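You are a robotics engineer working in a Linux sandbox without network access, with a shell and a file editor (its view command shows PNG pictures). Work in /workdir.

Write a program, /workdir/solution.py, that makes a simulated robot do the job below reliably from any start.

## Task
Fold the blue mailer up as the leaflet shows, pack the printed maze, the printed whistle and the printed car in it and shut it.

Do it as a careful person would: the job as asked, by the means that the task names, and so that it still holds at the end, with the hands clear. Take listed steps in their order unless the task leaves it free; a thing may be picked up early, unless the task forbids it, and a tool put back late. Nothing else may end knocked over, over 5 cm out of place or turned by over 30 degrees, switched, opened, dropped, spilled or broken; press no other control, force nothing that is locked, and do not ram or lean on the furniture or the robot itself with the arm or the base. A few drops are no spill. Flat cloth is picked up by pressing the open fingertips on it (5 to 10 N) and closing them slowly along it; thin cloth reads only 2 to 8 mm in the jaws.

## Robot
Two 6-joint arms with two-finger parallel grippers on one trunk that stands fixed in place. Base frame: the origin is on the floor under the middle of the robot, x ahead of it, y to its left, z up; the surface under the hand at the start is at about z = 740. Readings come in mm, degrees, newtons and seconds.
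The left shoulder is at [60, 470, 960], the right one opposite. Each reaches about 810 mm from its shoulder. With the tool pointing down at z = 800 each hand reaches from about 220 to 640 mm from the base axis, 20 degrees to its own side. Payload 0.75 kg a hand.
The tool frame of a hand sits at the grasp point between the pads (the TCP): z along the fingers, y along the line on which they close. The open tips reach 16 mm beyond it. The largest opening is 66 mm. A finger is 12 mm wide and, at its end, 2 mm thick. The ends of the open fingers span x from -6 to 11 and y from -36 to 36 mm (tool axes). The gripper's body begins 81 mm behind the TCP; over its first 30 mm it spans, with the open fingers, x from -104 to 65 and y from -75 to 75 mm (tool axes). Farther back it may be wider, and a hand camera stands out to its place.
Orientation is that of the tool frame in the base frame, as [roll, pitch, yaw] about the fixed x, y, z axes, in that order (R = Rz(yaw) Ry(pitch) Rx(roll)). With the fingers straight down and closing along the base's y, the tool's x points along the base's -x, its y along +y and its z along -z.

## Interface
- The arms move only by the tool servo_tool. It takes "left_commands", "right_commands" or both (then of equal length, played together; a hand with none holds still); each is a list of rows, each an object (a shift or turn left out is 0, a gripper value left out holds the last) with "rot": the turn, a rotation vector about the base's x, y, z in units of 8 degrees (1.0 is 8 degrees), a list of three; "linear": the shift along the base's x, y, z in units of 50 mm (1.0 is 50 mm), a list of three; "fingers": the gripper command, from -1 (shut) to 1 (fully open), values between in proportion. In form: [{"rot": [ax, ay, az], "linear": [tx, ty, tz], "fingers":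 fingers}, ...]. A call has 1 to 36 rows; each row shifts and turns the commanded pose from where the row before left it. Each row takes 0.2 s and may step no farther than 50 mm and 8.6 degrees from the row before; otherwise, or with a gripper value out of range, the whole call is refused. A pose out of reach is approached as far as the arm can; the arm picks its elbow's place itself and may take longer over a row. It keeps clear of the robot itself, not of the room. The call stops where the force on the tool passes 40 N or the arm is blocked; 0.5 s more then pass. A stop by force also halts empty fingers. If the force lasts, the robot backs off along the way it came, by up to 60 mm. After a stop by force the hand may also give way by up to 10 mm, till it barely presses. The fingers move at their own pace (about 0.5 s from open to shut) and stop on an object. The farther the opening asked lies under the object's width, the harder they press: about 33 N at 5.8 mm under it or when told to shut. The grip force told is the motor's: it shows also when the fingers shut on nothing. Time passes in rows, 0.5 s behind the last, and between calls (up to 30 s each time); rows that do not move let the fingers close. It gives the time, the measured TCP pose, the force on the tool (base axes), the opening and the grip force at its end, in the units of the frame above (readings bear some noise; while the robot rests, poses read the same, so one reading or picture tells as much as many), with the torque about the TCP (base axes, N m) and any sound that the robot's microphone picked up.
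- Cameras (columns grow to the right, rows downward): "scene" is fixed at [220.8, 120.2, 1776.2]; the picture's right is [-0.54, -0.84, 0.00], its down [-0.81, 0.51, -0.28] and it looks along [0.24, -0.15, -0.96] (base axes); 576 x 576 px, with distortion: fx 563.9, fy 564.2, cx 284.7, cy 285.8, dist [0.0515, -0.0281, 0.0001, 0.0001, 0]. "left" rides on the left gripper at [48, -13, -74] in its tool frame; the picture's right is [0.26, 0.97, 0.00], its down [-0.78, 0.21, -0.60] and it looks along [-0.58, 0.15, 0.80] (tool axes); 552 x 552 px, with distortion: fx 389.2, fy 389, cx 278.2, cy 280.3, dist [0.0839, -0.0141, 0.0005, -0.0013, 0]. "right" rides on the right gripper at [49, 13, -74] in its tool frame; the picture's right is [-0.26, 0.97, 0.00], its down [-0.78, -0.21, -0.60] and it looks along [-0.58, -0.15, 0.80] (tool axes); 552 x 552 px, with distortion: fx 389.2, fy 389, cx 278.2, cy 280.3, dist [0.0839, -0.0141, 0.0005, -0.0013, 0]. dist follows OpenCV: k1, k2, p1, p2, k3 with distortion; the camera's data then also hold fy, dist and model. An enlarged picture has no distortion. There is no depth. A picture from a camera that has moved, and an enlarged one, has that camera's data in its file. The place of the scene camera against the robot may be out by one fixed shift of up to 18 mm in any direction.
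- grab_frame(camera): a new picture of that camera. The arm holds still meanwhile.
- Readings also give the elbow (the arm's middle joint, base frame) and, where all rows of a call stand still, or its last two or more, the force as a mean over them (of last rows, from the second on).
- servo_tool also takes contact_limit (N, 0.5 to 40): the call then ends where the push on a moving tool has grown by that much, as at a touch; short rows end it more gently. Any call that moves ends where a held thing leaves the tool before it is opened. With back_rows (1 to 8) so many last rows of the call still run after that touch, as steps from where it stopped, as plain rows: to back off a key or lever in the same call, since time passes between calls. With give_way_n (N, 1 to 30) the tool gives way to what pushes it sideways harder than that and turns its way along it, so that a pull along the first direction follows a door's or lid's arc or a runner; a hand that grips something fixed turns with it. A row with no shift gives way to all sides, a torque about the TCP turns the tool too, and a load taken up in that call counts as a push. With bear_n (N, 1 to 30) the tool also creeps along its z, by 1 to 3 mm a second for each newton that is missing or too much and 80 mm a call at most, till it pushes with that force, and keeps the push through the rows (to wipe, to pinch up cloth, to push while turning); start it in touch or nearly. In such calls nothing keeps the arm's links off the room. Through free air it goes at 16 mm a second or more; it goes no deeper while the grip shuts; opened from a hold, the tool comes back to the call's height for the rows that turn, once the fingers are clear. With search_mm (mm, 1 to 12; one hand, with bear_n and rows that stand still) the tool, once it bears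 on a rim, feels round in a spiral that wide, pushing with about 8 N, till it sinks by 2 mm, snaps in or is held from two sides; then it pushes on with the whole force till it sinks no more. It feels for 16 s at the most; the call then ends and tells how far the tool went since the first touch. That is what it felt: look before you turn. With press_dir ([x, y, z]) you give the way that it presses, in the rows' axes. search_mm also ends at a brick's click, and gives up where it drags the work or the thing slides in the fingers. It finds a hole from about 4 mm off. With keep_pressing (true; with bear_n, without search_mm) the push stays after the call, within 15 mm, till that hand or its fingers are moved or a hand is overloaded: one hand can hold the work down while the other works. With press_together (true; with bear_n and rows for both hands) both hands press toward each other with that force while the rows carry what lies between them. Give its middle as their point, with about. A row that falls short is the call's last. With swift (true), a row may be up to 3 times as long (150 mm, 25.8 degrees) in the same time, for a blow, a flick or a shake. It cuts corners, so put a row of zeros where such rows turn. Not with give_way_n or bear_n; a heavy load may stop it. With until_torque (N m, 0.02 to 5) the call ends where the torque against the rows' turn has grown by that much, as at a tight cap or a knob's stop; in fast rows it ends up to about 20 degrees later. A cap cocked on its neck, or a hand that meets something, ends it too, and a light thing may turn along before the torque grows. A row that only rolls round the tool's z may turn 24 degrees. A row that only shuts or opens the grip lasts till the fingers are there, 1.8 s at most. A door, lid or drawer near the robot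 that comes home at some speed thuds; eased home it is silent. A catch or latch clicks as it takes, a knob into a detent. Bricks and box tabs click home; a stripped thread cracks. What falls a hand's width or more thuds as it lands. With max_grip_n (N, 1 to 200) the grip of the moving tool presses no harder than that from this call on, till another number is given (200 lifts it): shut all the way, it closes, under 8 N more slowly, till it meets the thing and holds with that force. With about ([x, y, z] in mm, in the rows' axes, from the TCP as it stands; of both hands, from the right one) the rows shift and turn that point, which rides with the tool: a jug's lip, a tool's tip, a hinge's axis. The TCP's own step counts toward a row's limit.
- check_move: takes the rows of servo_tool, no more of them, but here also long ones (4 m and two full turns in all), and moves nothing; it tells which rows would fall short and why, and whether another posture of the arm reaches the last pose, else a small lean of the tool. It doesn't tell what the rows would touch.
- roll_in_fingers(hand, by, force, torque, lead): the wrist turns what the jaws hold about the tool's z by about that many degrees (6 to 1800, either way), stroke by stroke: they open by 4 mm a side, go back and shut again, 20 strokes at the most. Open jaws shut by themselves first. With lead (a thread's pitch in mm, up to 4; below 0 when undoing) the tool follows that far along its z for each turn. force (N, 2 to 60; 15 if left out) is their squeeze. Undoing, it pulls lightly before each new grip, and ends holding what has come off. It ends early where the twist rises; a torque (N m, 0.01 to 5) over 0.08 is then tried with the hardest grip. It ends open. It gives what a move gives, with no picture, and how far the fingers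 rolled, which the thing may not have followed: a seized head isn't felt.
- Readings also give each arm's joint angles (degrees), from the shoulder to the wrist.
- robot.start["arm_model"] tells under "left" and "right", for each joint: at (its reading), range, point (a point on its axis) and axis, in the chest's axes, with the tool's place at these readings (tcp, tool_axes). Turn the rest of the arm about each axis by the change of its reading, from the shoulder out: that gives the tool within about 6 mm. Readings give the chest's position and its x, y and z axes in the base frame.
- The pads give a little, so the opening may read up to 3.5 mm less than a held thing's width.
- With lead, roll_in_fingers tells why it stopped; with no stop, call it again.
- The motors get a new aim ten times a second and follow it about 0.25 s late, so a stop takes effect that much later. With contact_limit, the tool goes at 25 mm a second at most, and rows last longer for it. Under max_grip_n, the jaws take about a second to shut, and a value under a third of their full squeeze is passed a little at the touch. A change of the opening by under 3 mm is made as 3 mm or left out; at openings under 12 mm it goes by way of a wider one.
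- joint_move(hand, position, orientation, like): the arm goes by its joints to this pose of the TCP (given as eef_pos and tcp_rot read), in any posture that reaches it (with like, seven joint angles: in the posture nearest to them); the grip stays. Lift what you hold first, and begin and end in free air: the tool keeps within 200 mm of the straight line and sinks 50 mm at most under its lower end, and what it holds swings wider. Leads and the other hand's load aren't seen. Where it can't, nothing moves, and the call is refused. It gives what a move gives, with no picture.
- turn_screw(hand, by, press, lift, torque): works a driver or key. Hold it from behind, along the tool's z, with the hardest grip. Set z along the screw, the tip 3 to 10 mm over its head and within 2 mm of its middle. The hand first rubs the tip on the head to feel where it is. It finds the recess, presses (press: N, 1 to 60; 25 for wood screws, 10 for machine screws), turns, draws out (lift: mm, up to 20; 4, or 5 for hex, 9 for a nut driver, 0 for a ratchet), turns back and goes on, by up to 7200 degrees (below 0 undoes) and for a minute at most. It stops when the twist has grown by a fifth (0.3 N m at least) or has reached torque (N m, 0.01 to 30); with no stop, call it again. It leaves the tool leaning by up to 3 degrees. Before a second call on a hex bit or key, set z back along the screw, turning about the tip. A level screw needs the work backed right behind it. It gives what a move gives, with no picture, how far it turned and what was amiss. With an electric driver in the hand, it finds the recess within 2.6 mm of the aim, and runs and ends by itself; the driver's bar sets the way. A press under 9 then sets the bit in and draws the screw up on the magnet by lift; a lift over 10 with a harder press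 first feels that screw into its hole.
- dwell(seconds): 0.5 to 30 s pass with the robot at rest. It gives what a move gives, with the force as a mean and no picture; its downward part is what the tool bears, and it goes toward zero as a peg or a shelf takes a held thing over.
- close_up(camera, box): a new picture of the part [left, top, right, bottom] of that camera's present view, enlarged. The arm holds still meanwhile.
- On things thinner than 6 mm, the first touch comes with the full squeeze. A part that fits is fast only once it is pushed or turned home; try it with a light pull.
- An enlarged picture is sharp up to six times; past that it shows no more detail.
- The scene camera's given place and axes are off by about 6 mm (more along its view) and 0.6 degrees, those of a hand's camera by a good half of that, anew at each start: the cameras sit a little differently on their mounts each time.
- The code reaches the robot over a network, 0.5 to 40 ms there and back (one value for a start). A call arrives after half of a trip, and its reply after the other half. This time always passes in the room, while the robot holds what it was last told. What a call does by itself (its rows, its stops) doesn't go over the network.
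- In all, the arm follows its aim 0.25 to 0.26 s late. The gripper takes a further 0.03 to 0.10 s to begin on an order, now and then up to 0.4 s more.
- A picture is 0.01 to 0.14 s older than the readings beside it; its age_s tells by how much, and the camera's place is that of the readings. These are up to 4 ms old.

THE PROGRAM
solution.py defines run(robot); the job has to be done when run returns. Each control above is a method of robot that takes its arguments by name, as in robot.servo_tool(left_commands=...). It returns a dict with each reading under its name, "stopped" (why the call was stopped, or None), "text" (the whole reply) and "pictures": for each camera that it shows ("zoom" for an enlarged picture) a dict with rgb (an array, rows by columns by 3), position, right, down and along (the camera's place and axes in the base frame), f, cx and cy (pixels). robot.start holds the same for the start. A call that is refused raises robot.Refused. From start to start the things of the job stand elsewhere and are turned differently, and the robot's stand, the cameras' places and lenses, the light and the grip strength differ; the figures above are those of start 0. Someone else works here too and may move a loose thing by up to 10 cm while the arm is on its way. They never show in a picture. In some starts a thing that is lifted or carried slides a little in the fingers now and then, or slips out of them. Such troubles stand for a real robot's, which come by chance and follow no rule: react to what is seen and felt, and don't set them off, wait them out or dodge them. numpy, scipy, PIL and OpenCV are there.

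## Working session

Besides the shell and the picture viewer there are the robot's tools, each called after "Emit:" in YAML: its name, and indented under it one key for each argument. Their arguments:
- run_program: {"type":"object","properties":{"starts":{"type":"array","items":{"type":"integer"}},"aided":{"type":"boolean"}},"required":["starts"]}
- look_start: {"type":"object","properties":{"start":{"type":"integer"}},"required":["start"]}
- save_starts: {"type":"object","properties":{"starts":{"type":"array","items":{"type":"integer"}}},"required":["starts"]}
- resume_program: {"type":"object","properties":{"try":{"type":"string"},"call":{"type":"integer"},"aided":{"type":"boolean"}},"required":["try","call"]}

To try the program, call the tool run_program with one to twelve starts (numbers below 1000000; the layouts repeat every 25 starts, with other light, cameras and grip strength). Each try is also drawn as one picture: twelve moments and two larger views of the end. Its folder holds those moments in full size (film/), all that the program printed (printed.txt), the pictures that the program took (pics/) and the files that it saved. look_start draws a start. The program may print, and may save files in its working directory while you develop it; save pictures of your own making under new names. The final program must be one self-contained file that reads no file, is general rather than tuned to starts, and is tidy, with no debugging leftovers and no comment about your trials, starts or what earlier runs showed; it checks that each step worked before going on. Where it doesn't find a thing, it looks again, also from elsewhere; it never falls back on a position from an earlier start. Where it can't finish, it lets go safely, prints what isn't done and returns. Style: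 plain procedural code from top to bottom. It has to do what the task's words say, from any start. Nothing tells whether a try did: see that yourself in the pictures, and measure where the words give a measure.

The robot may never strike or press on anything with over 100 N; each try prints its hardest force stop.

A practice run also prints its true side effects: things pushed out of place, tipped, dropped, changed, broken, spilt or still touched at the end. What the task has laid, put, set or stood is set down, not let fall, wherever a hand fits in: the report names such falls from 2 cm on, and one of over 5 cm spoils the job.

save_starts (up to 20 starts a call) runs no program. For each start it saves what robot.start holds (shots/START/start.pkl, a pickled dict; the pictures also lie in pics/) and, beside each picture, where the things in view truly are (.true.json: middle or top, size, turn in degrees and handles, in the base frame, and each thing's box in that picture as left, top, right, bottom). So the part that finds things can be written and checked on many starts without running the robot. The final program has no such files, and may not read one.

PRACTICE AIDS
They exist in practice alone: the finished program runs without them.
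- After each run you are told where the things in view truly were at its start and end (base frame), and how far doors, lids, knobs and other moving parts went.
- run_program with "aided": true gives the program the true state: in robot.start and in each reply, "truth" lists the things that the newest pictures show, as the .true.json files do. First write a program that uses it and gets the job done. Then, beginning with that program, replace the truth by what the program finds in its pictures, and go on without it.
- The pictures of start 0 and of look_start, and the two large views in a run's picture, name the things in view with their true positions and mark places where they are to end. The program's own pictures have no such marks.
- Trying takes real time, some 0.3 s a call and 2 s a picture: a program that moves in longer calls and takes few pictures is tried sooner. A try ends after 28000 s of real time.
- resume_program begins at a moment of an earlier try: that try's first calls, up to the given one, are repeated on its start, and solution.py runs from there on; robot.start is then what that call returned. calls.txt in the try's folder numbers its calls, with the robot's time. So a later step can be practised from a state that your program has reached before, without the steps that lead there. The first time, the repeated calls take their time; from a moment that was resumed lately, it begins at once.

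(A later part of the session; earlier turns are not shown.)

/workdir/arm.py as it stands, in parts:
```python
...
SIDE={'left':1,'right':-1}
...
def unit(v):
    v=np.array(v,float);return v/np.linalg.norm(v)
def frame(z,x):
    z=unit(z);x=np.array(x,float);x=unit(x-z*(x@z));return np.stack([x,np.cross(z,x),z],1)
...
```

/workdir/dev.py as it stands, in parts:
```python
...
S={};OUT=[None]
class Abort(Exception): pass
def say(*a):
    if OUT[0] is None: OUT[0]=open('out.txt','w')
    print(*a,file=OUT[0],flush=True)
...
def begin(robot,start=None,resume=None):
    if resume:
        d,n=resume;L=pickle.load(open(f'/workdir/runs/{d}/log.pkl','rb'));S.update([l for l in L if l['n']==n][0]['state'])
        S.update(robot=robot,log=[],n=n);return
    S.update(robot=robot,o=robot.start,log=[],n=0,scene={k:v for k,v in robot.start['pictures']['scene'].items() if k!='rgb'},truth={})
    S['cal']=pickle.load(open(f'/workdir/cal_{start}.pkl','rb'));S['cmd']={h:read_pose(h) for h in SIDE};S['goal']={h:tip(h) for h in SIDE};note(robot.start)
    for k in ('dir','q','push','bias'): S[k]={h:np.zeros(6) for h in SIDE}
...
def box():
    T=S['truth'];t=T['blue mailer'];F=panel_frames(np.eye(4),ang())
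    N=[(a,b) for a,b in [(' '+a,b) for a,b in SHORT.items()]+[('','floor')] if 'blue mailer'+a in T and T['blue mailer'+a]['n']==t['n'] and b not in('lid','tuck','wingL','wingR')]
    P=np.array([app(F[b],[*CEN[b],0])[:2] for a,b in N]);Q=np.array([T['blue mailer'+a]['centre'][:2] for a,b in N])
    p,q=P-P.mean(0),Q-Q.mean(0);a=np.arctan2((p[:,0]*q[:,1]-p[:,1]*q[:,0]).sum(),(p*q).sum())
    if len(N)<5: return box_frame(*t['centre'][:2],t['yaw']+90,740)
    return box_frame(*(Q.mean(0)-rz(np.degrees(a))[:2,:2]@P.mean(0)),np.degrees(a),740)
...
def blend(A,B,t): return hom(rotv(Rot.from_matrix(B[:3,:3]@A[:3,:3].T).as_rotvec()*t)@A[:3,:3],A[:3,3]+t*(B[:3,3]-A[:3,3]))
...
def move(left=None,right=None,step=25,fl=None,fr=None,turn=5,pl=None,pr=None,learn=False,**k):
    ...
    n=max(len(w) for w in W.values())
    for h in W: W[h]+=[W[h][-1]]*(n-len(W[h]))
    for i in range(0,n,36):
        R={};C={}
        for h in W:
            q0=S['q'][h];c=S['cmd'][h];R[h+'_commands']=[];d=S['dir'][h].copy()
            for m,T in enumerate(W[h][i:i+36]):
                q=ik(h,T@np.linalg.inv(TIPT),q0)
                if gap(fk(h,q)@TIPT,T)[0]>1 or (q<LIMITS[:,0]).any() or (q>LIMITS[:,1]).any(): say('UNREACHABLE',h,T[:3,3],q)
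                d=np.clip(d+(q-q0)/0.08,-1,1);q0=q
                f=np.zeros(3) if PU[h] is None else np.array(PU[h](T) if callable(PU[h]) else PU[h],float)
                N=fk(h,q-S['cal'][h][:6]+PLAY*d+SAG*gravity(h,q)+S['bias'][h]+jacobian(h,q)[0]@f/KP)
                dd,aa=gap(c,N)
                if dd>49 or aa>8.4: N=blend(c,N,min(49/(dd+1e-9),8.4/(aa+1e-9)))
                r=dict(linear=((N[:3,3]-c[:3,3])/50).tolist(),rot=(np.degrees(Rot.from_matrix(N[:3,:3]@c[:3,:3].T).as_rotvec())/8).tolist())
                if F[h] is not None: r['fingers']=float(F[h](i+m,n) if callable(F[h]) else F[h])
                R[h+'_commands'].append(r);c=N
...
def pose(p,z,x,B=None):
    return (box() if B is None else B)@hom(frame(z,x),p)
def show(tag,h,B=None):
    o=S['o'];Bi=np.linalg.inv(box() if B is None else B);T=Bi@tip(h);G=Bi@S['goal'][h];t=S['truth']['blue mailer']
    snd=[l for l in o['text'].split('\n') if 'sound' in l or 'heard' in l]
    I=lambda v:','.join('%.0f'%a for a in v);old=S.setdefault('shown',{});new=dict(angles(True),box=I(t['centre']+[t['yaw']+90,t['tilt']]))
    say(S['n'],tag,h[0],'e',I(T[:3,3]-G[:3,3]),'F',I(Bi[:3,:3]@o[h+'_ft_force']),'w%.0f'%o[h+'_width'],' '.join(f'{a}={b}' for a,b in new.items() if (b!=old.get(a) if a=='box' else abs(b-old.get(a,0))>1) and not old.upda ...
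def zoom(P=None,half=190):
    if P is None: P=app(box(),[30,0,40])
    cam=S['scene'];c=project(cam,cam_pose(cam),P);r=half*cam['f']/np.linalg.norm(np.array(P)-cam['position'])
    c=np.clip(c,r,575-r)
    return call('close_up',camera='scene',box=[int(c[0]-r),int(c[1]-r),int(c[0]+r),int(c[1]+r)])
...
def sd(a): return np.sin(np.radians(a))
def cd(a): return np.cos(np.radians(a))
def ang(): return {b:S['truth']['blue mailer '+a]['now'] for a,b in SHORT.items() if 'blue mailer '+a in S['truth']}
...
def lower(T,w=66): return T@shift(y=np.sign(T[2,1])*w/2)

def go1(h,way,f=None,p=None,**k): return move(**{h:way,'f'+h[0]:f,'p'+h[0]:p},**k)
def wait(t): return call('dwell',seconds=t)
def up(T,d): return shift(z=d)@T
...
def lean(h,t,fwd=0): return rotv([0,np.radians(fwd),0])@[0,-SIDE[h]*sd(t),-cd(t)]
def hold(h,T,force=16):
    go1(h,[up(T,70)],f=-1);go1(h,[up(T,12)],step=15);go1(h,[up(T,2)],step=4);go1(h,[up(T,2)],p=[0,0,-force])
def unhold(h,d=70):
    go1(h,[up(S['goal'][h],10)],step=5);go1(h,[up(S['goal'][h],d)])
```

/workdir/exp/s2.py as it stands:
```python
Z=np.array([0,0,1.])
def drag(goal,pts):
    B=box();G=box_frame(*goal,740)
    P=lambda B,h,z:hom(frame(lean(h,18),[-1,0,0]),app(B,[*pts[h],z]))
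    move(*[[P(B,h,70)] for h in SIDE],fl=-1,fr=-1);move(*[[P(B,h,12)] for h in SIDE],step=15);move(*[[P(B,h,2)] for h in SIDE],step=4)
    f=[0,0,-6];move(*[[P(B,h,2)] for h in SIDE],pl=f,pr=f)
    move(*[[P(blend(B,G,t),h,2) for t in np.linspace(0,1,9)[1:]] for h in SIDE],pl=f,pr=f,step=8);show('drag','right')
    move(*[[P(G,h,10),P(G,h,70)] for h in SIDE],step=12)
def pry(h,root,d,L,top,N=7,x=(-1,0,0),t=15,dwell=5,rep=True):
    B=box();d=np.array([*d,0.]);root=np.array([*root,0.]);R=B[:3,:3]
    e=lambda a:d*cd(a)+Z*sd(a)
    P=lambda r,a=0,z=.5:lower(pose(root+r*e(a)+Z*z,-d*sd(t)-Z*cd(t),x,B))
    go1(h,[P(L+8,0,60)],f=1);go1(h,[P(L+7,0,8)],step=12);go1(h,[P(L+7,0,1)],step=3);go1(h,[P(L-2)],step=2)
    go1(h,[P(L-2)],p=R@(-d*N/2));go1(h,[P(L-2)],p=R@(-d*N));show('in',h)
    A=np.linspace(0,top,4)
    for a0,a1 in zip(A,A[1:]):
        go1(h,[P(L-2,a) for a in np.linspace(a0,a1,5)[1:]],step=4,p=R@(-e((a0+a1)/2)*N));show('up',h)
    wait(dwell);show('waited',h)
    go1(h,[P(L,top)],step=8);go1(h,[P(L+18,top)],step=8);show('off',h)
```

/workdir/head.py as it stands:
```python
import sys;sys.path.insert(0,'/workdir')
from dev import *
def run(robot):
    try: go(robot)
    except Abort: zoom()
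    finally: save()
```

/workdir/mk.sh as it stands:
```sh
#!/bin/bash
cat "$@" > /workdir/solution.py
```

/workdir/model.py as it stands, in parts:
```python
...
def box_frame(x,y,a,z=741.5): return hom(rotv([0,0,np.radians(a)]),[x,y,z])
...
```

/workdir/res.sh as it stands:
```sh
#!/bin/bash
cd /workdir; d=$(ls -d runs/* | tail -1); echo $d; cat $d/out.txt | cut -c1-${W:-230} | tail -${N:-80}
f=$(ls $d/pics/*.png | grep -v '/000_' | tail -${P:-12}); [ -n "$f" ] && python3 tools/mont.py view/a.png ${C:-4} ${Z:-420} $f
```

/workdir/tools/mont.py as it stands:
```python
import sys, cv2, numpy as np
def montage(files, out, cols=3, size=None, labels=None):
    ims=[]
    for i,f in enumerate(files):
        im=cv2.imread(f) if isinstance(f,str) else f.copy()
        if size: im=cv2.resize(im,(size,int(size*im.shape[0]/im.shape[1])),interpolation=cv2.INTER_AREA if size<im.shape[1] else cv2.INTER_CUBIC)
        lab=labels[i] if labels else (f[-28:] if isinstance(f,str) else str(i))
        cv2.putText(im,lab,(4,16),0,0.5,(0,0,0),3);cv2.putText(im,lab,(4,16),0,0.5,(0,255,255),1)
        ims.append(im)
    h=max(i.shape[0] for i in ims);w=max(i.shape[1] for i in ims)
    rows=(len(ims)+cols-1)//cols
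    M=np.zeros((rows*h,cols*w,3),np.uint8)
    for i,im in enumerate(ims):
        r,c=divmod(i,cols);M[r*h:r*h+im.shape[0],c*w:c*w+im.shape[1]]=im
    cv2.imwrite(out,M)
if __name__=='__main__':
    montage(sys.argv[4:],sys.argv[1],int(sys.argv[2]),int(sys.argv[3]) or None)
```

Emit:
run_program:
  starts: [3]
  aided: true

```text
start 3: the program ran to its end; ended at 41 s after 26 calls; force stops 0; side effects: order box lid is still touched; picture: runs/023_start3/film.png
truly, at the start (base frame, mm): blue mailer middle [325.0, -43.0, 741.0], turned -85.0 degrees; printed maze middle [397.0, 268.0, 748.0], turned -177.0 degrees; blue mailer inside top [329.0, -43.0, 743.0], turned -85.0 degrees; printed whistle middle [603.0, 107.0, 748.0], turned -79.0 degrees; printed car middle [510.0, 215.0, 749.0], turned -163.0 degrees; blue mailer back wall middle [417.0, -36.0, 741.0], turned to -0.0 degrees (shut 90.0, open 0.0); blue mailer right outer wall middle [336.0, -169.0, 741.0], turned to -0.0 degrees (shut 90.0, open 0.0); blue mailer front wall middle [234.0, -51.0, 741.0], turned to 0.0 degrees (shut 90.0, open 0.0); blue mailer right back ear middle [425.0, -152.0, 741.0], turned to 0.0 degrees (shut 90.0, open 0.0); blue mailer left outer wall middle [315.0, 82.0, 741.0], turned to -0.0 degrees (shut 90.0, open 0.0); blue mailer right wall top middle [339.0, -205.0, 741.0], turned to 0.0 degrees (shut 90.0, open 0.0); blue mailer left back ear middle [406.0, 80.0, 741.0], turned to 0.0 degrees (shut 90.0, open 0.0); blue mailer right front ear middle [245.0, -167.0, 741.0], turned to -0.0 degrees (shut 90.0, open 0.0); blue mailer lid middle [506.0, -29.0, 741.0], turned to -0.0 degrees (shut 90.0, open 0.0); blue mailer left front ear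 middle [226.0, 65.0, 741.0], turned to -0.0 degrees (shut 90.0, open 0.0); blue mailer right lid wing middle [515.0, -134.0, 741.0], turned to 0.0 degrees (shut 90.0, open 0.0)
truly, at the end (base frame, mm): blue mailer middle [309.0, -89.0, 742.0], turned -91.0 degrees; printed maze middle [397.0, 268.0, 748.0], turned -177.0 degrees; blue mailer inside top [313.0, -89.0, 743.0], turned -91.0 degrees; printed whistle middle [603.0, 107.0, 748.0], turned -79.0 degrees; printed car middle [510.0, 215.0, 749.0], turned -163.0 degrees; blue mailer left lid wing middle [492.0, 15.0, 742.0], turned to 0.2 degrees (shut 90.0, open 0.0); blue mailer lid middle [490.0, -91.0, 741.0], turned to 0.0 degrees (shut 90.0, open 0.0); blue mailer right lid wing middle [489.0, -196.0, 748.0], turned to 16.9 degrees (shut 90.0, open 0.0); blue mailer tuck flap middle [576.0, -92.0, 741.0], turned to 0.1 degrees (shut 90.0, open 0.0); blue mailer back wall middle [400.0, -90.0, 741.0], turned to -0.0 degrees (shut 90.0, open 0.0); blue mailer left back ear middle [400.0, 26.0, 742.0], turned to 0.1 degrees (shut 90.0, open 0.0); blue mailer right back ear middle [398.0, -206.0, 742.0], turned to 0.1 degrees (shut 90.0, open 0.0); blue mailer left outer wall middle [310.0, 37.0, 742.0], turned to 0.0 degrees (shut 90.0, open 0.0); blue mailer right outer wall middle [307.0, -215.0, 742.0], turned to -0.0 degrees (shut 90.0, open 0.0); blue mailer right wall top middle [307.0, -251.0, 742.0], turned to -0.0 degrees (shut 90.0, open 0.0); blue mailer left wall top middle [310.0, 73.0, 742.0], turned to -0.0 degrees (shut 90.0, open 0.0)
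truly, parts that move: blue mailer back wall turns from 90 (shut) to 0 (open) degrees: -0 at the start, -0 to -0 on the way, -0 at the end; blue mailer right outer wall turns from 90 (shut) to 0 (open) degrees: -0 at the start, -0 to -0 on the way, -0 at the end; blue mailer front wall turns from 90 (shut) to 0 (open) degrees: 0 at the start, 0 to 0 on the way, 0 at the end; blue mailer right back ear turns from 90 (shut) to 0 (open) degrees: 0 at the start, -0.1 to 0.1 on the way, 0.1 at the end; blue mailer left outer wall turns from 90 (shut) to 0 (open) degrees: -0 at the start, -0 to -0 on the way, 0 at the end; blue mailer right wall top turns from 90 (shut) to 0 (open) degrees: 0 at the start, 0 to 0 on the way, -0 at the end; blue mailer left back ear turns from 90 (shut) to 0 (open) degrees: 0 at the start, 0 to 0.1 on the way, 0.1 at the end; blue mailer right front ear turns from 90 (shut) to 0 (open) degrees: -0 at the start, -0 to -0 on the way, 0 at the end
```

```bash
cd /workdir; ./res.sh
```

```text
runs/023_start3
8 drag r e -1,1,2 F 8,7,1 w0 box=310,-89,742,-1,0
13 hold l e -1,-0,-1 F 10,-11,14 w0 box=309,-91,742,-1,0
19 in r e -0,0,0 F -11,-17,3 w66 box=309,-90,742,-1,0
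20 up r e 0,-0,-3 F 2,-11,-5 w66 wingR=7 box=309,-89,742,-1,0
21 up r e 0,-1,-3 F 3,-11,-5 w66 wingR=19
22 up r e 0,-1,0 F -1,-10,-0 w66 wingR=34
23 waited r e 0,2,3 F -0,-8,1 w66 wingR=38
25 off r e -2,-0,-2 F 10,6,-5 w66 wingR=16
```

```bash
cd /workdir; cat >> exp/s2.py <<'E'
V=np.array([0,1.,0]);U=np.array([1.,0,0])
def jaw(p,z,n,xhint,B,w=66):
    z=unit(z);y=unit(n-z*(n@z));x=np.cross(y,z)
    if x@xhint<0: x=-x
    return pose(np.array(p)+y*w/2,z,x,B)
def back1():
    h='right';B=box()
    er=lambda a:U*cd(a)+Z*sd(a);n=lambda a:Z*cd(a)-U*sd(a)
    P=lambda a,v,e=33,dn=0,r=130:jaw([59,v,1.5]+r*er(a)+(dn-2)*n(a),V*cd(e)-Z*sd(e),n(a),-er(a),B)
    go1(h,[P(0,-165,dn=50)],f=1);go1(h,[P(0,-160,dn=10)],step=12);go1(h,[P(0,-135,dn=8),P(0,-115,dn=7)],step=4);show('under',h)
    go1(h,[P(4,-105,dn=0),P(8,-95,dn=-3),P(14,-85,28,dn=-6)],step=4);show('lift',h);zoom(app(B,[150,-80,0]),150)
    for a0,a1 in ((14,35),(35,60),(60,85)):
        go1(h,[P(a,-75,25) for a in np.linspace(a0,a1,6)[1:]],step=10);show('arc',h)
    zoom(app(B,[80,-40,60]),200)
    go1(h,[P(a,-75,25) for a in (70,55,40)],step=12);go1(h,[P(38,-170,25)],step=15);show('off',h)
E
cat > exp/e14.py <<'E'
def go(robot):
    begin(robot,resume=('023_start3',25))
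    unhold('left');hold('left',pose([-15,45,0],lean('left',28),[0,-1,0]),16);show('hold','left')
    back1();zoom()
E
./mk.sh head.py exp/s2.py exp/e14.py
```

```text
(no output)
```

Emit:
resume_program:
  try: "023_start3"
  call: 25
  aided: true

```text
start 3: the program ran to its end; ended at 69 s after 18 calls; force stops 0; side effects: order box is still touched; picture: runs/024_start3/film.png
truly, at the start (base frame, mm): blue mailer middle [325.0, -43.0, 741.0], turned -85.0 degrees; printed maze middle [397.0, 268.0, 748.0], turned -177.0 degrees; blue mailer inside top [329.0, -43.0, 743.0], turned -85.0 degrees; printed whistle middle [603.0, 107.0, 748.0], turned -79.0 degrees; printed car middle [510.0, 215.0, 749.0], turned -163.0 degrees; blue mailer back wall middle [417.0, -36.0, 741.0], turned to -0.0 degrees (shut 90.0, open 0.0); blue mailer right outer wall middle [336.0, -169.0, 741.0], turned to -0.0 degrees (shut 90.0, open 0.0); blue mailer front wall middle [234.0, -51.0, 741.0], turned to 0.0 degrees (shut 90.0, open 0.0); blue mailer right back ear middle [425.0, -152.0, 741.0], turned to 0.0 degrees (shut 90.0, open 0.0); blue mailer left outer wall middle [315.0, 82.0, 741.0], turned to -0.0 degrees (shut 90.0, open 0.0); blue mailer right wall top middle [339.0, -205.0, 741.0], turned to 0.0 degrees (shut 90.0, open 0.0); blue mailer left back ear middle [406.0, 80.0, 741.0], turned to 0.0 degrees (shut 90.0, open 0.0); blue mailer right front ear middle [245.0, -167.0, 741.0], turned to -0.0 degrees (shut 90.0, open 0.0); blue mailer lid middle [506.0, -29.0, 741.0], turned to -0.0 degrees (shut 90.0, open 0.0); blue mailer left front ear middle [226.0, 65.0, 741.0], turned to -0.0 degrees (shut 90.0, open 0.0); blue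 mailer right lid wing middle [515.0, -134.0, 741.0], turned to 0.0 degrees (shut 90.0, open 0.0)
truly, at the end (base frame, mm): blue mailer middle [309.0, -88.0, 741.0], turned -90.0 degrees; printed maze middle [397.0, 268.0, 748.0], turned -177.0 degrees; blue mailer inside top [313.0, -88.0, 743.0], turned -90.0 degrees; printed whistle middle [603.0, 107.0, 748.0], turned -79.0 degrees; printed car middle [510.0, 215.0, 749.0], turned -163.0 degrees; blue mailer left outer wall middle [309.0, 38.0, 742.0], turned to 0.0 degrees (shut 90.0, open 0.0); blue mailer right lid wing middle [467.0, -193.0, 815.0], turned to 18.6 degrees (shut 90.0, open 0.0); blue mailer front wall middle [218.0, -88.0, 742.0], turned to 0.0 degrees (shut 90.0, open 0.0); blue mailer left front ear middle [219.0, 28.0, 742.0], turned to 0.0 degrees (shut 90.0, open 0.0); blue mailer left wall top middle [309.0, 73.0, 742.0], turned to -0.0 degrees (shut 90.0, open 0.0); blue mailer back wall middle [395.0, -88.0, 759.0], turned to 32.7 degrees (shut 90.0, open 0.0); blue mailer right back ear middle [394.0, -205.0, 758.0], turned to 0.1 degrees (shut 90.0, open 0.0); blue mailer left back ear middle [394.0, 28.0, 758.0], turned to 0.1 degrees (shut 90.0, open 0.0); blue mailer left inner wall middle [309.0, 109.0, 742.0], turned to -0.0 degrees (shut 90.0, open 0.0); blue mailer right wall top middle [309.0, -250.0, 742.0], turned to -0.0 degrees (shut 90.0, open 0.0); blue mailer right inner wall middle [309.0, -286.0, 742.0], turned to -0.0 degrees (shut 90.0, open 0.0)
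truly, parts that move: blue mailer back wall turns from 90 (shut) to 0 (open) degrees: -0 at the start, -0 to 81.5 on the way, 32.7 at the end; blue mailer right outer wall turns from 90 (shut) to 0 (open) degrees: -0 at the start, -0 to -0 on the way, 0 at the end; blue mailer front wall turns from 90 (shut) to 0 (open) degrees: 0 at the start, 0 to 0 on the way, 0 at the end; blue mailer right back ear turns from 90 (shut) to 0 (open) degrees: 0 at the start, -0.1 to 0.1 on the way, 0.1 at the end; blue mailer left outer wall turns from 90 (shut) to 0 (open) degrees: -0 at the start, -0 to -0 on the way, 0 at the end; blue mailer right wall top turns from 90 (shut) to 0 (open) degrees: 0 at the start, 0 to 0 on the way, -0 at the end; blue mailer left back ear turns from 90 (shut) to 0 (open) degrees: 0 at the start, 0 to 0.1 on the way, 0.1 at the end; blue mailer right front ear turns from 90 (shut) to 0 (open) degrees: -0 at the start, -0 to -0 on the way, 0 at the end
```

```bash
cd /workdir; C=3 ./res.sh
```

```text
runs/024_start3
31 hold l e -1,-1,-0 F -4,4,16 w0 wingR=16 box=308,-89,741,0,0
34 under r e 0,-1,1 F -7,-3,6 w66 wingR=18
35 lift r e -2,-3,-3 F 4,1,-2 w66 back=7 lid=3 wingR=25
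37 arc r e 2,-4,-5 F 11,-0,-9 w66 back=29 lid=8 wingR=21 box=309,-88,741,0,0
38 arc r e 2,-3,-2 F 10,-0,-8 w66 back=55 wingR=18
39 arc r e 2,-2,1 F 9,2,-6 w66 back=81
42 off r e -2,0,-0 F 8,1,-6 w66 back=32
```

View /workdir/view/a.png

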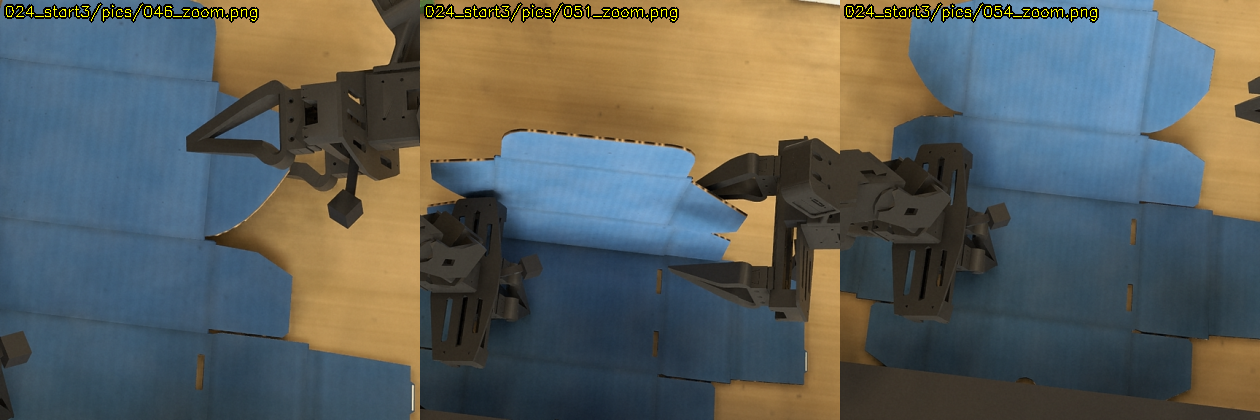

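```bash
cd /workdir
python3 - <<'E'
import re
s=open('exp/s2.py').read()
s=s.replace("P=lambda B,h,z:hom(frame(lean(h,18),[-1,0,0]),app(B,[*pts[h],z]))","P=lambda B,h,z:pose([*pts[h],z],lean(h,20),[-1,0,0],B)")
s+='''
def back2():
    h='left';s=SIDE[h];B=box();a0=ang()['back']
    er=lambda a:U*cd(a)+Z*sd(a);n=lambda a:Z*cd(a)-U*sd(a)
    P=lambda a,v,e=22,dn=0,r=125:jaw([59,s*v,1.5]+r*er(a)+(dn-2)*n(a),-s*V*cd(e)-Z*sd(e),n(a),-er(a),B)
    go1(h,[up(P(a0-3,190),80)],f=1);go1(h,[P(a0-3,180)],step=15);go1(h,[P(a0-10,70)],step=12);show('under',h)
    for a0,a1 in ((a0-10,80),(80,115),(115,142)):
        go1(h,[P(a,65) for a in np.linspace(a0,a1,9)[1:]],step=12);show('arc',h)
    zoom(app(B,[0,40,60]),230);wait(30);wait(20)
    go1(h,[P(a,65) for a in (130,115,100,88,78)],step=12);go1(h,[P(78,190)],step=15);show('off',h)
'''
open('exp/s2.py','w').write(s)
E
cat > exp/e15.py <<'E'
def go(robot):
    begin(robot,resume=('024_start3',42))
    unhold('left');go1('right',[up(S['goal']['right'],60)])
    drag((375,-100,30),dict(left=(-10,135),right=(-10,-135)))
    hold('right',pose([0,-200,0],lean('right',15),[-1,0,0]),14);show('hold','right')
    back2();unhold('right');zoom()
E
./mk.sh head.py exp/s2.py exp/e15.py
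```

```text
(no output)
```

Emit:
resume_program:
  try: "024_start3"
  call: 42
  aided: true

```text
start 3: the program ran to its end; ended at 162 s after 27 calls; force stops 0; side effects: none; picture: runs/025_start3/film.png
truly, at the start (base frame, mm): blue mailer middle [325.0, -43.0, 741.0], turned -85.0 degrees; printed maze middle [397.0, 268.0, 748.0], turned -177.0 degrees; blue mailer inside top [329.0, -43.0, 743.0], turned -85.0 degrees; printed whistle middle [603.0, 107.0, 748.0], turned -79.0 degrees; printed car middle [510.0, 215.0, 749.0], turned -163.0 degrees; blue mailer back wall middle [417.0, -36.0, 741.0], turned to -0.0 degrees (shut 90.0, open 0.0); blue mailer right outer wall middle [336.0, -169.0, 741.0], turned to -0.0 degrees (shut 90.0, open 0.0); blue mailer front wall middle [234.0, -51.0, 741.0], turned to 0.0 degrees (shut 90.0, open 0.0); blue mailer right back ear middle [425.0, -152.0, 741.0], turned to 0.0 degrees (shut 90.0, open 0.0); blue mailer left outer wall middle [315.0, 82.0, 741.0], turned to -0.0 degrees (shut 90.0, open 0.0); blue mailer right wall top middle [339.0, -205.0, 741.0], turned to 0.0 degrees (shut 90.0, open 0.0); blue mailer left back ear middle [406.0, 80.0, 741.0], turned to 0.0 degrees (shut 90.0, open 0.0); blue mailer right front ear middle [245.0, -167.0, 741.0], turned to -0.0 degrees (shut 90.0, open 0.0); blue mailer lid middle [506.0, -29.0, 741.0], turned to -0.0 degrees (shut 90.0, open 0.0); blue mailer left front ear middle [226.0, 65.0, 741.0], turned to -0.0 degrees (shut 90.0, open 0.0); blue mailer right lid wing middle [515.0, -134.0, 741.0], turned to 0.0 degrees (shut 90.0, open 0.0)
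truly, at the end (base frame, mm): blue mailer middle [361.0, -86.0, 742.0], turned -66.0 degrees; printed maze middle [397.0, 268.0, 748.0], turned -177.0 degrees; blue mailer inside top [365.0, -84.0, 743.0], turned -66.0 degrees; printed whistle middle [603.0, 107.0, 748.0], turned -79.0 degrees; printed car middle [510.0, 215.0, 749.0], turned -163.0 degrees; blue mailer right inner wall middle [442.0, -266.0, 741.0], turned to 0.1 degrees (shut 90.0, open 0.0); blue mailer right wall top middle [427.0, -234.0, 742.0], turned to -0.1 degrees (shut 90.0, open 0.0); blue mailer right outer wall middle [413.0, -201.0, 742.0], turned to 0.0 degrees (shut 90.0, open 0.0); blue mailer right back ear middle [488.0, -157.0, 756.0], turned to 0.0 degrees (shut 90.0, open 0.0); blue mailer right front ear middle [326.0, -229.0, 742.0], turned to 0.1 degrees (shut 90.0, open 0.0); blue mailer left back ear middle [393.0, 55.0, 756.0], turned to 0.1 degrees (shut 90.0, open 0.0); blue mailer left wall top middle [295.0, 62.0, 742.0], turned to 0.8 degrees (shut 90.0, open 0.0); blue mailer left inner wall middle [281.0, 94.0, 742.0], turned to -0.0 degrees (shut 90.0, open 0.0); blue mailer left outer wall middle [310.0, 29.0, 742.0], turned to 0.0 degrees (shut 90.0, open 0.0); blue mailer left lid wing middle [471.0, 79.0, 800.0], turned to 0.1 degrees (shut 90.0, open 0.0); blue mailer right lid wing middle [553.0, -115.0, 807.0], turned to 18.2 degrees (shut 90.0, open 0.0)
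truly, parts that move: blue mailer back wall turns from 90 (shut) to 0 (open) degrees: -0 at the start, -0 to 81.5 on the way, 28.5 at the end; blue mailer right outer wall turns from 90 (shut) to 0 (open) degrees: -0 at the start, -0.1 to -0 on the way, 0 at the end; blue mailer front wall turns from 90 (shut) to 0 (open) degrees: 0 at the start, 0 to 0.1 on the way, 0.1 at the end; blue mailer right back ear turns from 90 (shut) to 0 (open) degrees: 0 at the start, 0 to 0.1 on the way, 0 at the end; blue mailer left outer wall turns from 90 (shut) to 0 (open) degrees: -0 at the start, -0 to -0 on the way, 0 at the end; blue mailer right wall top turns from 90 (shut) to 0 (open) degrees: 0 at the start, -0.3 to 0.7 on the way, -0.1 at the end; blue mailer left back ear turns from 90 (shut) to 0 (open) degrees: 0 at the start, 0 to 0.1 on the way, 0.1 at the end; blue mailer right front ear turns from 90 (shut) to 0 (open) degrees: -0 at the start, -0 to 0.1 on the way, 0.1 at the end
```

```bash
cd /workdir; C=3 ./res.sh
```

```text
runs/025_start3
50 drag r e -7,8,1 F -14,5,13 w0 box=361,-85,742,24,0
55 hold r e -2,0,1 F 5,1,26 w0 box=362,-85,742,24,0
58 under l e -95,-32,-44 F -3,7,5 w66 back=28 lid=0
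59 arc l e -85,-39,-26 F -0,-6,-2 w66 
UNREACHABLE left [345.3 -19.9 862. ] [  56.6   29.5  116.4  165.1   34.6 -178. ]
UNREACHABLE left [336.7 -22.8 858.4] [ 58.   29.9 116.8 167.6  35.2 176.3]
60 arc l e -46,-45,1 F -0,-2,4 w66 
UNREACHABLE left [307.1 -32.7 838.7] [ 62.8  32.6 117.9 175.8  38.5 155.7]
UNREACHABLE left [301.8 -34.4 833.6] [ 63.7  33.3 117.9 177.1  39.3 151.6]
UNREACHABLE left [296.8 -36.  828.2] [ 64.5  34.2 117.9 178.4  40.2 147.7]
UNREACHABLE left [292.1 -37.5 822.4] [ 65.3  35.2 117.9 179.5  41.  143.8]
UNREACHABLE left [287.8 -38.9 816.4] [  66.    36.2  117.8 -179.5   41.9  140. ]
UNREACHABLE left [283.8 -40.1 810. ] [  66.7   37.2  117.6 -178.6   42.9  136.3]
UNREACHABLE left [280.2 -41.1 803.4] [  67.3   38.4  117.4 -177.8   43.8  132.6]
UNREACHABLE left [276.9 -42.1 796.6] [  67.8   39.6  117.2 -177.1   44.7  128.9]
61 arc l e -10,-49,47 F -0,-2,3 w66 
UNREACHABLE left [281.3 -40.8 804.3] [  67.1   38.2  117.4 -178.1   43.7  133.3]
UNREACHABLE left [285.7 -39.4 812. ] [  66.4   36.9  117.7 -179.    42.6  137.7]
UNREACHABLE left [290.1 -38.1 819.8] [ 65.6  35.6 117.8 180.   41.4 142.1]
UNREACHABLE left [297.7 -35.7 827.7] [ 64.4  34.3 117.9 178.2  40.2 147.9]
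UNREACHABLE left [305.2 -33.3 835.6] [ 63.1  33.1 117.9 176.3  39.  153.7]
UNREACHABLE left [340.3 -21.6 860. ] [ 57.4  29.7 116.7 166.5  34.9 178.7]
UNREACHABLE left [348.5 -18.8 862.5] [  56.1   29.6  116.2  164.2   34.5 -176.1]
66 off l e -14,-36,26 F 1,-9,-3 w66 
```

View /workdir/view/a.png

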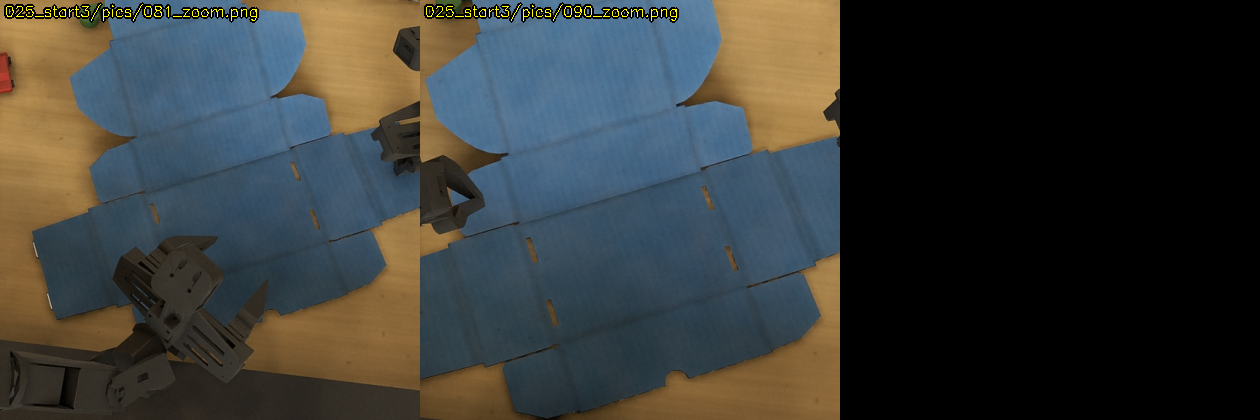

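```bash
cd /workdir; python3 - <<'E'
s=open('dev.py').read()
s=s.replace("say('UNREACHABLE',h,T[:3,3],q)","say('UNREACHABLE',h,T[:3,3],q);raise Abort()\n                if abs(q[4])<15 and m%4==0: say('near singular',h,q)")
open('dev.py','w').write(s)
E
cat > exp/s3.py <<'E'
Z=np.array([0,0,1.]);V=np.array([0,1.,0]);U=np.array([1.,0,0])
def drag(goal,pts):
    B=box();G=box_frame(*goal,740)
    P=lambda B,h,z:pose([*pts[h],z],lean(h,20),[-1,0,0],B)
    move(*[[P(B,h,70)] for h in SIDE],fl=-1,fr=-1);move(*[[P(B,h,12)] for h in SIDE],step=15);move(*[[P(B,h,2)] for h in SIDE],step=4)
    f=[0,0,-6];move(*[[P(B,h,2)] for h in SIDE],pl=f,pr=f)
    F={h:f+5*unit(P(G,h,2)[:3,3]-P(B,h,2)[:3,3]) for h in SIDE}
    move(*[[P(blend(B,G,t),h,2) for t in np.linspace(0,1,9)[1:]] for h in SIDE],pl=F['left'],pr=F['right'],step=8);show('drag','right')
    move(*[[P(G,h,10),P(G,h,70)] for h in SIDE],step=12)
def pry(h,root,d,L,top,N=7,x=(-1,0,0),t=15,dwell=5):
    B=box();d=np.array([*d,0.]);root=np.array([*root,0.]);R=B[:3,:3]
    e=lambda a:d*cd(a)+Z*sd(a)
    P=lambda r,a=0,z=.5:lower(pose(root+r*e(a)+Z*z,-d*sd(t)-Z*cd(t),x,B))
    go1(h,[P(L+8,0,100)],f=1);go1(h,[P(L+7,0,8)],step=12);go1(h,[P(L+7,0,1)],step=3);go1(h,[P(L-2)],step=2)
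    go1(h,[P(L-2)],p=R@(-d*N/2));go1(h,[P(L-2)],p=R@(-d*N));show('in',h)
    A=np.linspace(0,top,4)
    for a0,a1 in zip(A,A[1:]):
        go1(h,[P(L-2,a) for a in np.linspace(a0,a1,5)[1:]],step=4,p=R@(-e((a0+a1)/2)*N));show('up',h)
    wait(dwell);show('waited',h)
    go1(h,[P(L,top)],step=8);go1(h,[P(L+15,top)],step=8);show('off',h)
def jaw(p,z,n,xhint,B,w=66):
    z=unit(z);y=unit(n-z*(n@z));x=np.cross(y,z)
    if x@xhint<0: x=-x
    return pose(np.array(p)+y*w/2,z,x,B)
def lidpose(B):
    er=lambda a:U*cd(a)+Z*sd(a);n=lambda a:Z*cd(a)-U*sd(a)
    return lambda a,v,e=25,dn=0,r=130:jaw([59,v,1.5]+r*er(a)+(dn-2)*n(a),V*cd(e)-Z*sd(e),n(a),-er(a),B)
def back1():
    h='right';B=box();P=lidpose(B)
    go1(h,[P(0,-165,33,50)],f=1);go1(h,[P(0,-160,33,10)],step=12);go1(h,[P(0,-135,33,8),P(0,-115,33,7)],step=4);show('under',h)
    go1(h,[P(4,-105,33),P(8,-95,33,-3),P(14,-85,28,-6)],step=4);show('lift',h)
    go1(h,[P(a,-75) for a in np.linspace(14,90,16)[1:]],step=10);show('arc',h);wait(20)
    go1(h,[P(a,-75) for a in (75,60,45)],step=12);go1(h,[P(43,-180)],step=15);show('off',h)
def back2():
    h='right';B=box();P=lidpose(B);a0=ang()['back']
    go1(h,[up(P(a0-8,-190),60)],f=1);go1(h,[P(a0-8,-180)],step=15);go1(h,[P(a0-8,-70)],step=12);show('under',h)
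    for a0,a1 in ((a0-8,100),(100,142)):
        go1(h,[P(a,-65) for a in np.linspace(a0,a1,12)[1:]],step=12);show('arc',h)
    zoom(app(B,[0,-40,60]),230);wait(30);wait(20)
    go1(h,[P(a,-65) for a in (130,115,100,88,78)],step=12);go1(h,[P(78,-190)],step=15);show('off',h)
def raise_wall(h,root,d,L,a0,a1,x,t0=10,t1=28,lap=14):
    B=box();d=np.array([*d,0.]);root=np.array([*root,1.5])
    e=lambda a:d*cd(a)+Z*sd(a);n=lambda a:Z*cd(a)-d*sd(a)
    def P(a,out=0,dz=0):
        t=np.interp(a,[30,100],[t0,t1]);w=d*sd(t+6)+Z*cd(t+6)
        k=w if a<84-t else e(a)
        p=root+L*e(a)-1.5*n(a)-lap*k+out*d+dz*Z;p[2]=max(p[2],6)
        return lower(pose(p,-d*sd(t)-Z*cd(t),x,B))
    go1(h,[P(a0,14,45)],f=1);go1(h,[P(a0,12)],step=8);go1(h,[P(a0,-1)],step=4);show('at',h)
    A=np.linspace(a0,a1,5)
    for a,b in zip(A,A[1:]): go1(h,[P(c) for c in np.linspace(a,b,7)[1:]],step=6);show('arc',h)
    return P
E
cat > exp/e16.py <<'E'
def go(robot):
    begin(robot,resume=('023_start3',25))
    unhold('left');hold('left',pose([-30,45,0],lean('left',28),[0,-1,0]),16);show('hold','left')
    back1();unhold('left');go1('right',[up(S['goal']['right'],60)])
    drag((390,-100,0),dict(left=(-10,140),right=(-10,-140)))
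    hold('left',pose([0,205,0],lean('left',15),[-1,0,0]),14);show('hold','left')
    back2();unhold('left');go1('right',[up(S['goal']['right'],60)]);zoom()
    hold('left',pose([-20,25,0],lean('left',30),[0,-1,0]),16);show('hold','left')
    pry('right',(-59,-35),(-1,0),65,42,x=(0,1,0),t=9);zoom()
    P=raise_wall('right',(-59,-35),(-1,0),65,ang()['front'],60,(0,1,0));zoom()
E
./mk.sh head.py exp/s3.py exp/e16.py
```

```text
(no output)
```

Emit:
resume_program:
  try: "023_start3"
  call: 25
  aided: true

```text
start 3: the program ran to its end; ended at 122 s after 32 calls; force stops 0; side effects: order box lid is still touched; order box left inner is still touched; picture: runs/026_start3/film.png
truly, at the start (base frame, mm): blue mailer middle [325.0, -43.0, 741.0], turned -85.0 degrees; printed maze middle [397.0, 268.0, 748.0], turned -177.0 degrees; blue mailer inside top [329.0, -43.0, 743.0], turned -85.0 degrees; printed whistle middle [603.0, 107.0, 748.0], turned -79.0 degrees; printed car middle [510.0, 215.0, 749.0], turned -163.0 degrees; blue mailer back wall middle [417.0, -36.0, 741.0], turned to -0.0 degrees (shut 90.0, open 0.0); blue mailer right outer wall middle [336.0, -169.0, 741.0], turned to -0.0 degrees (shut 90.0, open 0.0); blue mailer front wall middle [234.0, -51.0, 741.0], turned to 0.0 degrees (shut 90.0, open 0.0); blue mailer right back ear middle [425.0, -152.0, 741.0], turned to 0.0 degrees (shut 90.0, open 0.0); blue mailer left outer wall middle [315.0, 82.0, 741.0], turned to -0.0 degrees (shut 90.0, open 0.0); blue mailer right wall top middle [339.0, -205.0, 741.0], turned to 0.0 degrees (shut 90.0, open 0.0); blue mailer left back ear middle [406.0, 80.0, 741.0], turned to 0.0 degrees (shut 90.0, open 0.0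); blue mailer right front ear middle [245.0, -167.0, 741.0], turned to -0.0 degrees (shut 90.0, open 0.0); blue mailer lid middle [506.0, -29.0, 741.0], turned to -0.0 degrees (shut 90.0, open 0.0); blue mailer left front ear middle [226.0, 65.0, 741.0], turned to -0.0 degrees (shut 90.0, open 0.0); blue mailer right lid wing middle [515.0, -134.0, 741.0], turned to 0.0 degrees (shut 90.0, open 0.0)
truly, at the end (base frame, mm): blue mailer middle [393.0, -96.0, 742.0], turned -88.0 degrees; printed maze middle [397.0, 268.0, 748.0], turned -177.0 degrees; blue mailer inside top [397.0, -96.0, 744.0], turned -88.0 degrees; printed whistle middle [603.0, 107.0, 748.0], turned -79.0 degrees; printed car middle [510.0, 215.0, 749.0], turned -163.0 degrees; blue mailer left inner wall middle [388.0, 101.0, 741.0], turned to 0.4 degrees (shut 90.0, open 0.0); blue mailer right lid wing middle [426.0, -199.0, 862.0], turned to 18.4 degrees (shut 90.0, open 0.0); blue mailer left wall top middle [389.0, 66.0, 741.0], turned to -0.1 degrees (shut 90.0, open 0.0); blue mailer left outer wall middle [390.0, 30.0, 742.0], turned to 0.1 degrees (shut 90.0, open 0.0); blue mailer lid middle [431.0, -94.0, 863.0], turned to 3.5 degrees (shut 90.0, open 0.0); blue mailer left back ear middle [444.0, 22.0, 772.0], turned to 0.1 degrees (shut 90.0, open 0.0); blue mailer right back ear middle [451.0, -210.0, 774.0], turned to 0.1 degrees (shut 90.0, open 0.0); blue mailer tuck flap middle [413.0, -94.0, 947.0], turned to 0.1 degrees (shut 90.0, open 0.0); blue mailer left front ear middle [300.0, 18.0, 742.0], turned to 0.2 degrees (shut 90.0, open 0.0); blue mailer right outer wall middle [397.0, -222.0, 743.0], turned to -0.0 degrees (shut 90.0, open 0.0); blue mailer back wall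 middle [447.0, -94.0, 775.0], turned to 98.5 degrees (shut 90.0, open 0.0)
truly, parts that move: blue mailer back wall turns from 90 (shut) to 0 (open) degrees: -0 at the start, -0 to 98.5 on the way, 98.5 at the end; blue mailer right outer wall turns from 90 (shut) to 0 (open) degrees: -0 at the start, -0.1 to 0.1 on the way, -0 at the end; blue mailer front wall turns from 90 (shut) to 0 (open) degrees: 0 at the start, 0 to 0.1 on the way, 0.1 at the end; blue mailer right back ear turns from 90 (shut) to 0 (open) degrees: 0 at the start, 0 to 0.1 on the way, 0.1 at the end; blue mailer left outer wall turns from 90 (shut) to 0 (open) degrees: -0 at the start, -0 to 0.1 on the way, 0.1 at the end; blue mailer right wall top turns from 90 (shut) to 0 (open) degrees: 0 at the start, 0 to 0.9 on the way, 0.8 at the end; blue mailer left back ear turns from 90 (shut) to 0 (open) degrees: 0 at the start, 0 to 0.1 on the way, 0.1 at the end; blue mailer right front ear turns from 90 (shut) to 0 (open) degrees: -0 at the start, -0 to -0 on the way, 0 at the end
```

```bash
cd /workdir; C=4 Z=380 ./res.sh
```

```text
runs/026_start3
31 hold l e -0,-2,-0 F -1,-1,15 w0 wingR=16 box=308,-89,741,0,0
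34 under r e 1,-1,1 F -8,-3,5 w66 wingR=18
35 lift r e -1,-3,-3 F 5,1,-3 w66 back=6 lid=3 wingR=25
36 arc r e 1,-2,1 F 10,2,-6 w66 back=87 lid=7 wingR=18 box=309,-88,741,0,0
39 off r e -4,0,-2 F 6,1,-7 w66 back=45
47 drag r e 3,-2,2 F -11,-2,12 w0 back=40 box=393,-96,741,2,0
52 hold l e 2,3,-1 F 4,-3,18 w0 
55 under r e -1,-1,2 F -11,-3,4 w66 lid=0 box=393,-96,742,2,0
56 arc r e 0,-1,-0 F 9,2,-7 w66 back=98 lid=3
UNREACHABLE right [ 363.6 -168.1  842.6] [  19.    26.9  125.8   93.1   60.  -176.4]
```

View /workdir/view/a.png

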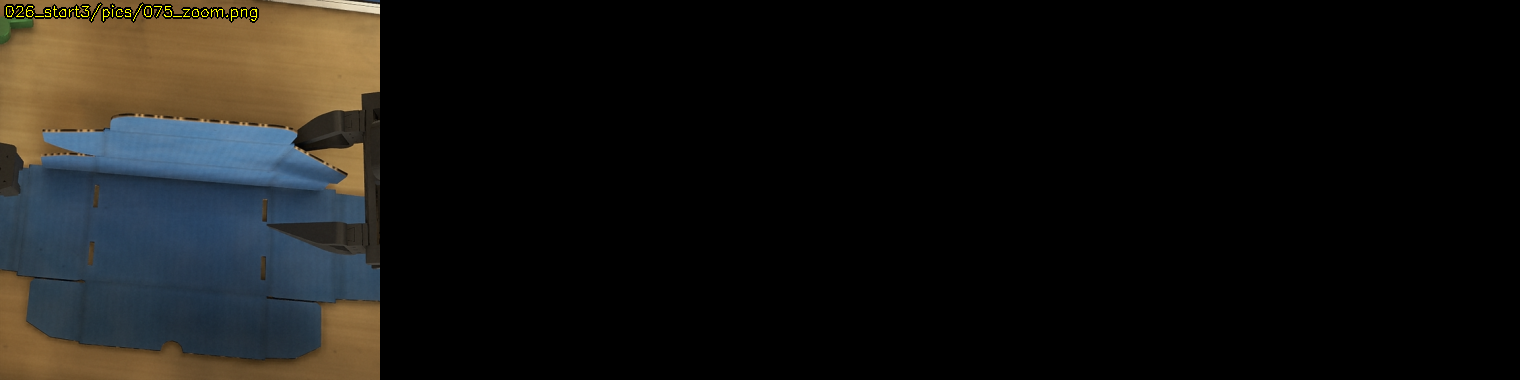

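```bash
cd /workdir; sed -i 's/V\*cd(e)-Z\*sd(e),n(a),-er(a),B)/V*cd(e)-Z*sd(e),n(min(a,100)),-er(min(a,100)),B)/' exp/s3.py
cat > exp/e17.py <<'E'
def go(robot):
    begin(robot,resume=('026_start3',52))
    back2();unhold('left');go1('right',[up(S['goal']['right'],60)]);zoom()
    hold('left',pose([-20,25,0],lean('left',30),[0,-1,0]),16);show('hold','left')
    pry('right',(-59,-35),(-1,0),65,42,x=(0,1,0),t=9);zoom()
    P=raise_wall('right',(-59,-35),(-1,0),65,ang()['front'],60,(0,1,0));zoom()
E
./mk.sh head.py exp/s3.py exp/e17.py
```

```text
(no output)
```

Emit:
resume_program:
  try: "026_start3"
  call: 52
  aided: true

```text
start 3: the program ran to its end; ended at 224 s after 39 calls; force stops 0; side effects: order box is still touched; picture: runs/027_start3/film.png
truly, at the start (base frame, mm): blue mailer middle [325.0, -43.0, 741.0], turned -85.0 degrees; printed maze middle [397.0, 268.0, 748.0], turned -177.0 degrees; blue mailer inside top [329.0, -43.0, 743.0], turned -85.0 degrees; printed whistle middle [603.0, 107.0, 748.0], turned -79.0 degrees; printed car middle [510.0, 215.0, 749.0], turned -163.0 degrees; blue mailer back wall middle [417.0, -36.0, 741.0], turned to -0.0 degrees (shut 90.0, open 0.0); blue mailer right outer wall middle [336.0, -169.0, 741.0], turned to -0.0 degrees (shut 90.0, open 0.0); blue mailer front wall middle [234.0, -51.0, 741.0], turned to 0.0 degrees (shut 90.0, open 0.0); blue mailer right back ear middle [425.0, -152.0, 741.0], turned to 0.0 degrees (shut 90.0, open 0.0); blue mailer left outer wall middle [315.0, 82.0, 741.0], turned to -0.0 degrees (shut 90.0, open 0.0); blue mailer right wall top middle [339.0, -205.0, 741.0], turned to 0.0 degrees (shut 90.0, open 0.0); blue mailer left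 back ear middle [406.0, 80.0, 741.0], turned to 0.0 degrees (shut 90.0, open 0.0); blue mailer right front ear middle [245.0, -167.0, 741.0], turned to -0.0 degrees (shut 90.0, open 0.0); blue mailer lid middle [506.0, -29.0, 741.0], turned to -0.0 degrees (shut 90.0, open 0.0); blue mailer left front ear middle [226.0, 65.0, 741.0], turned to -0.0 degrees (shut 90.0, open 0.0); blue mailer right lid wing middle [515.0, -134.0, 741.0], turned to 0.0 degrees (shut 90.0, open 0.0)
truly, at the end (base frame, mm): blue mailer middle [390.0, -94.0, 741.0], turned -89.0 degrees; printed maze middle [397.0, 268.0, 748.0], turned -177.0 degrees; blue mailer inside top [394.0, -94.0, 743.0], turned -89.0 degrees; printed whistle middle [603.0, 107.0, 748.0], turned -79.0 degrees; printed car middle [510.0, 215.0, 749.0], turned -163.0 degrees; blue mailer right lid wing middle [460.0, -197.0, 864.0], turned to 18.3 degrees (shut 90.0, open 0.0); blue mailer front wall middle [298.0, -96.0, 742.0], turned to 0.1 degrees (shut 90.0, open 0.0); blue mailer back wall middle [453.0, -92.0, 774.0], turned to 81.8 degrees (shut 90.0, open 0.0); blue mailer left outer wall middle [387.0, 32.0, 742.0], turned to 0.0 degrees (shut 90.0, open 0.0); blue mailer right back ear middle [456.0, -209.0, 772.0], turned to -1.1 degrees (shut 90.0, open 0.0); blue mailer left front ear middle [297.0, 21.0, 742.0], turned to 0.2 degrees (shut 90.0, open 0.0); blue mailer right outer wall middle [392.0, -220.0, 741.0], turned to 0.0 degrees (shut 90.0, open 0.0); blue mailer left back ear middle [451.0, 24.0, 772.0], turned to -1.1 degrees (shut 90.0, open 0.0); blue mailer right wall top middle [393.0, -256.0, 742.0], turned to 0.7 degrees (shut 90.0, open 0.0); blue mailer lid middle [465.0, -92.0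, 863.0], turned to 1.2 degrees (shut 90.0, open 0.0); blue mailer left wall top middle [386.0, 68.0, 742.0], turned to -0.1 degrees (shut 90.0, open 0.0)
truly, parts that move: blue mailer back wall turns from 90 (shut) to 0 (open) degrees: -0 at the start, -0 to 98.2 on the way, 81.8 at the end; blue mailer right outer wall turns from 90 (shut) to 0 (open) degrees: -0 at the start, -0.1 to 0.1 on the way, 0 at the end; blue mailer front wall turns from 90 (shut) to 0 (open) degrees: 0 at the start, 0 to 0.1 on the way, 0.1 at the end; blue mailer right back ear turns from 90 (shut) to 0 (open) degrees: 0 at the start, -1.1 to 0.1 on the way, -1.1 at the end; blue mailer left outer wall turns from 90 (shut) to 0 (open) degrees: -0 at the start, -0.1 to -0 on the way, 0 at the end; blue mailer right wall top turns from 90 (shut) to 0 (open) degrees: 0 at the start, 0 to 0.9 on the way, 0.7 at the end; blue mailer left back ear turns from 90 (shut) to 0 (open) degrees: 0 at the start, -10.4 to 0.1 on the way, -1.1 at the end; blue mailer right front ear turns from 90 (shut) to 0 (open) degrees: -0 at the start, -0 to -0 on the way, 0 at the end
```

```bash
cd /workdir; C=4 Z=380 ./res.sh
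```

```text
runs/027_start3
55 under r e -1,-1,2 F -9,-3,4 w66 lid=0 box=393,-96,742,2,0
56 arc r e 1,-1,-1 F 11,2,-6 w66 back=98 lid=3
57 arc r e 3,-2,2 F 6,2,5 w66 lid=12 earBL=-2 box=392,-96,742,1,0
62 off r e -2,0,1 F 2,1,-3 w66 box=391,-96,742,1,0
70 hold l e 0,-1,-0 F 4,-7,14 w0 back=81 lid=1 box=390,-94,741,1,0
near singular right [ 37.5  -1.2 140.9 148.2   9.5 -96. ]
near singular right [ 48.8   0.3 135.9 113.6 -10.3 -36.5]
76 in r e 89,-74,57 F -6,-3,4 w66 
77 up r e 90,-72,59 F -2,-1,-8 w66 
78 up r e 88,-72,58 F -2,-0,-8 w66 
79 up r e 86,-74,56 F -1,-1,-8 w66 
80 waited r e 88,-73,58 F 1,-0,-6 w66 
82 off r e 79,-72,58 F 8,3,-6 w66 
86 at r e 76,-73,55 F -6,-3,3 w66 
87 arc r e 77,-73,55 F -6,-3,4 w66 
88 arc r e 77,-69,57 F -1,-1,-9 w66 
89 arc r e 76,-74,55 F 5,3,-5 w66 
90 arc r e 77,-72,57 F -1,-1,-5 w66 
```

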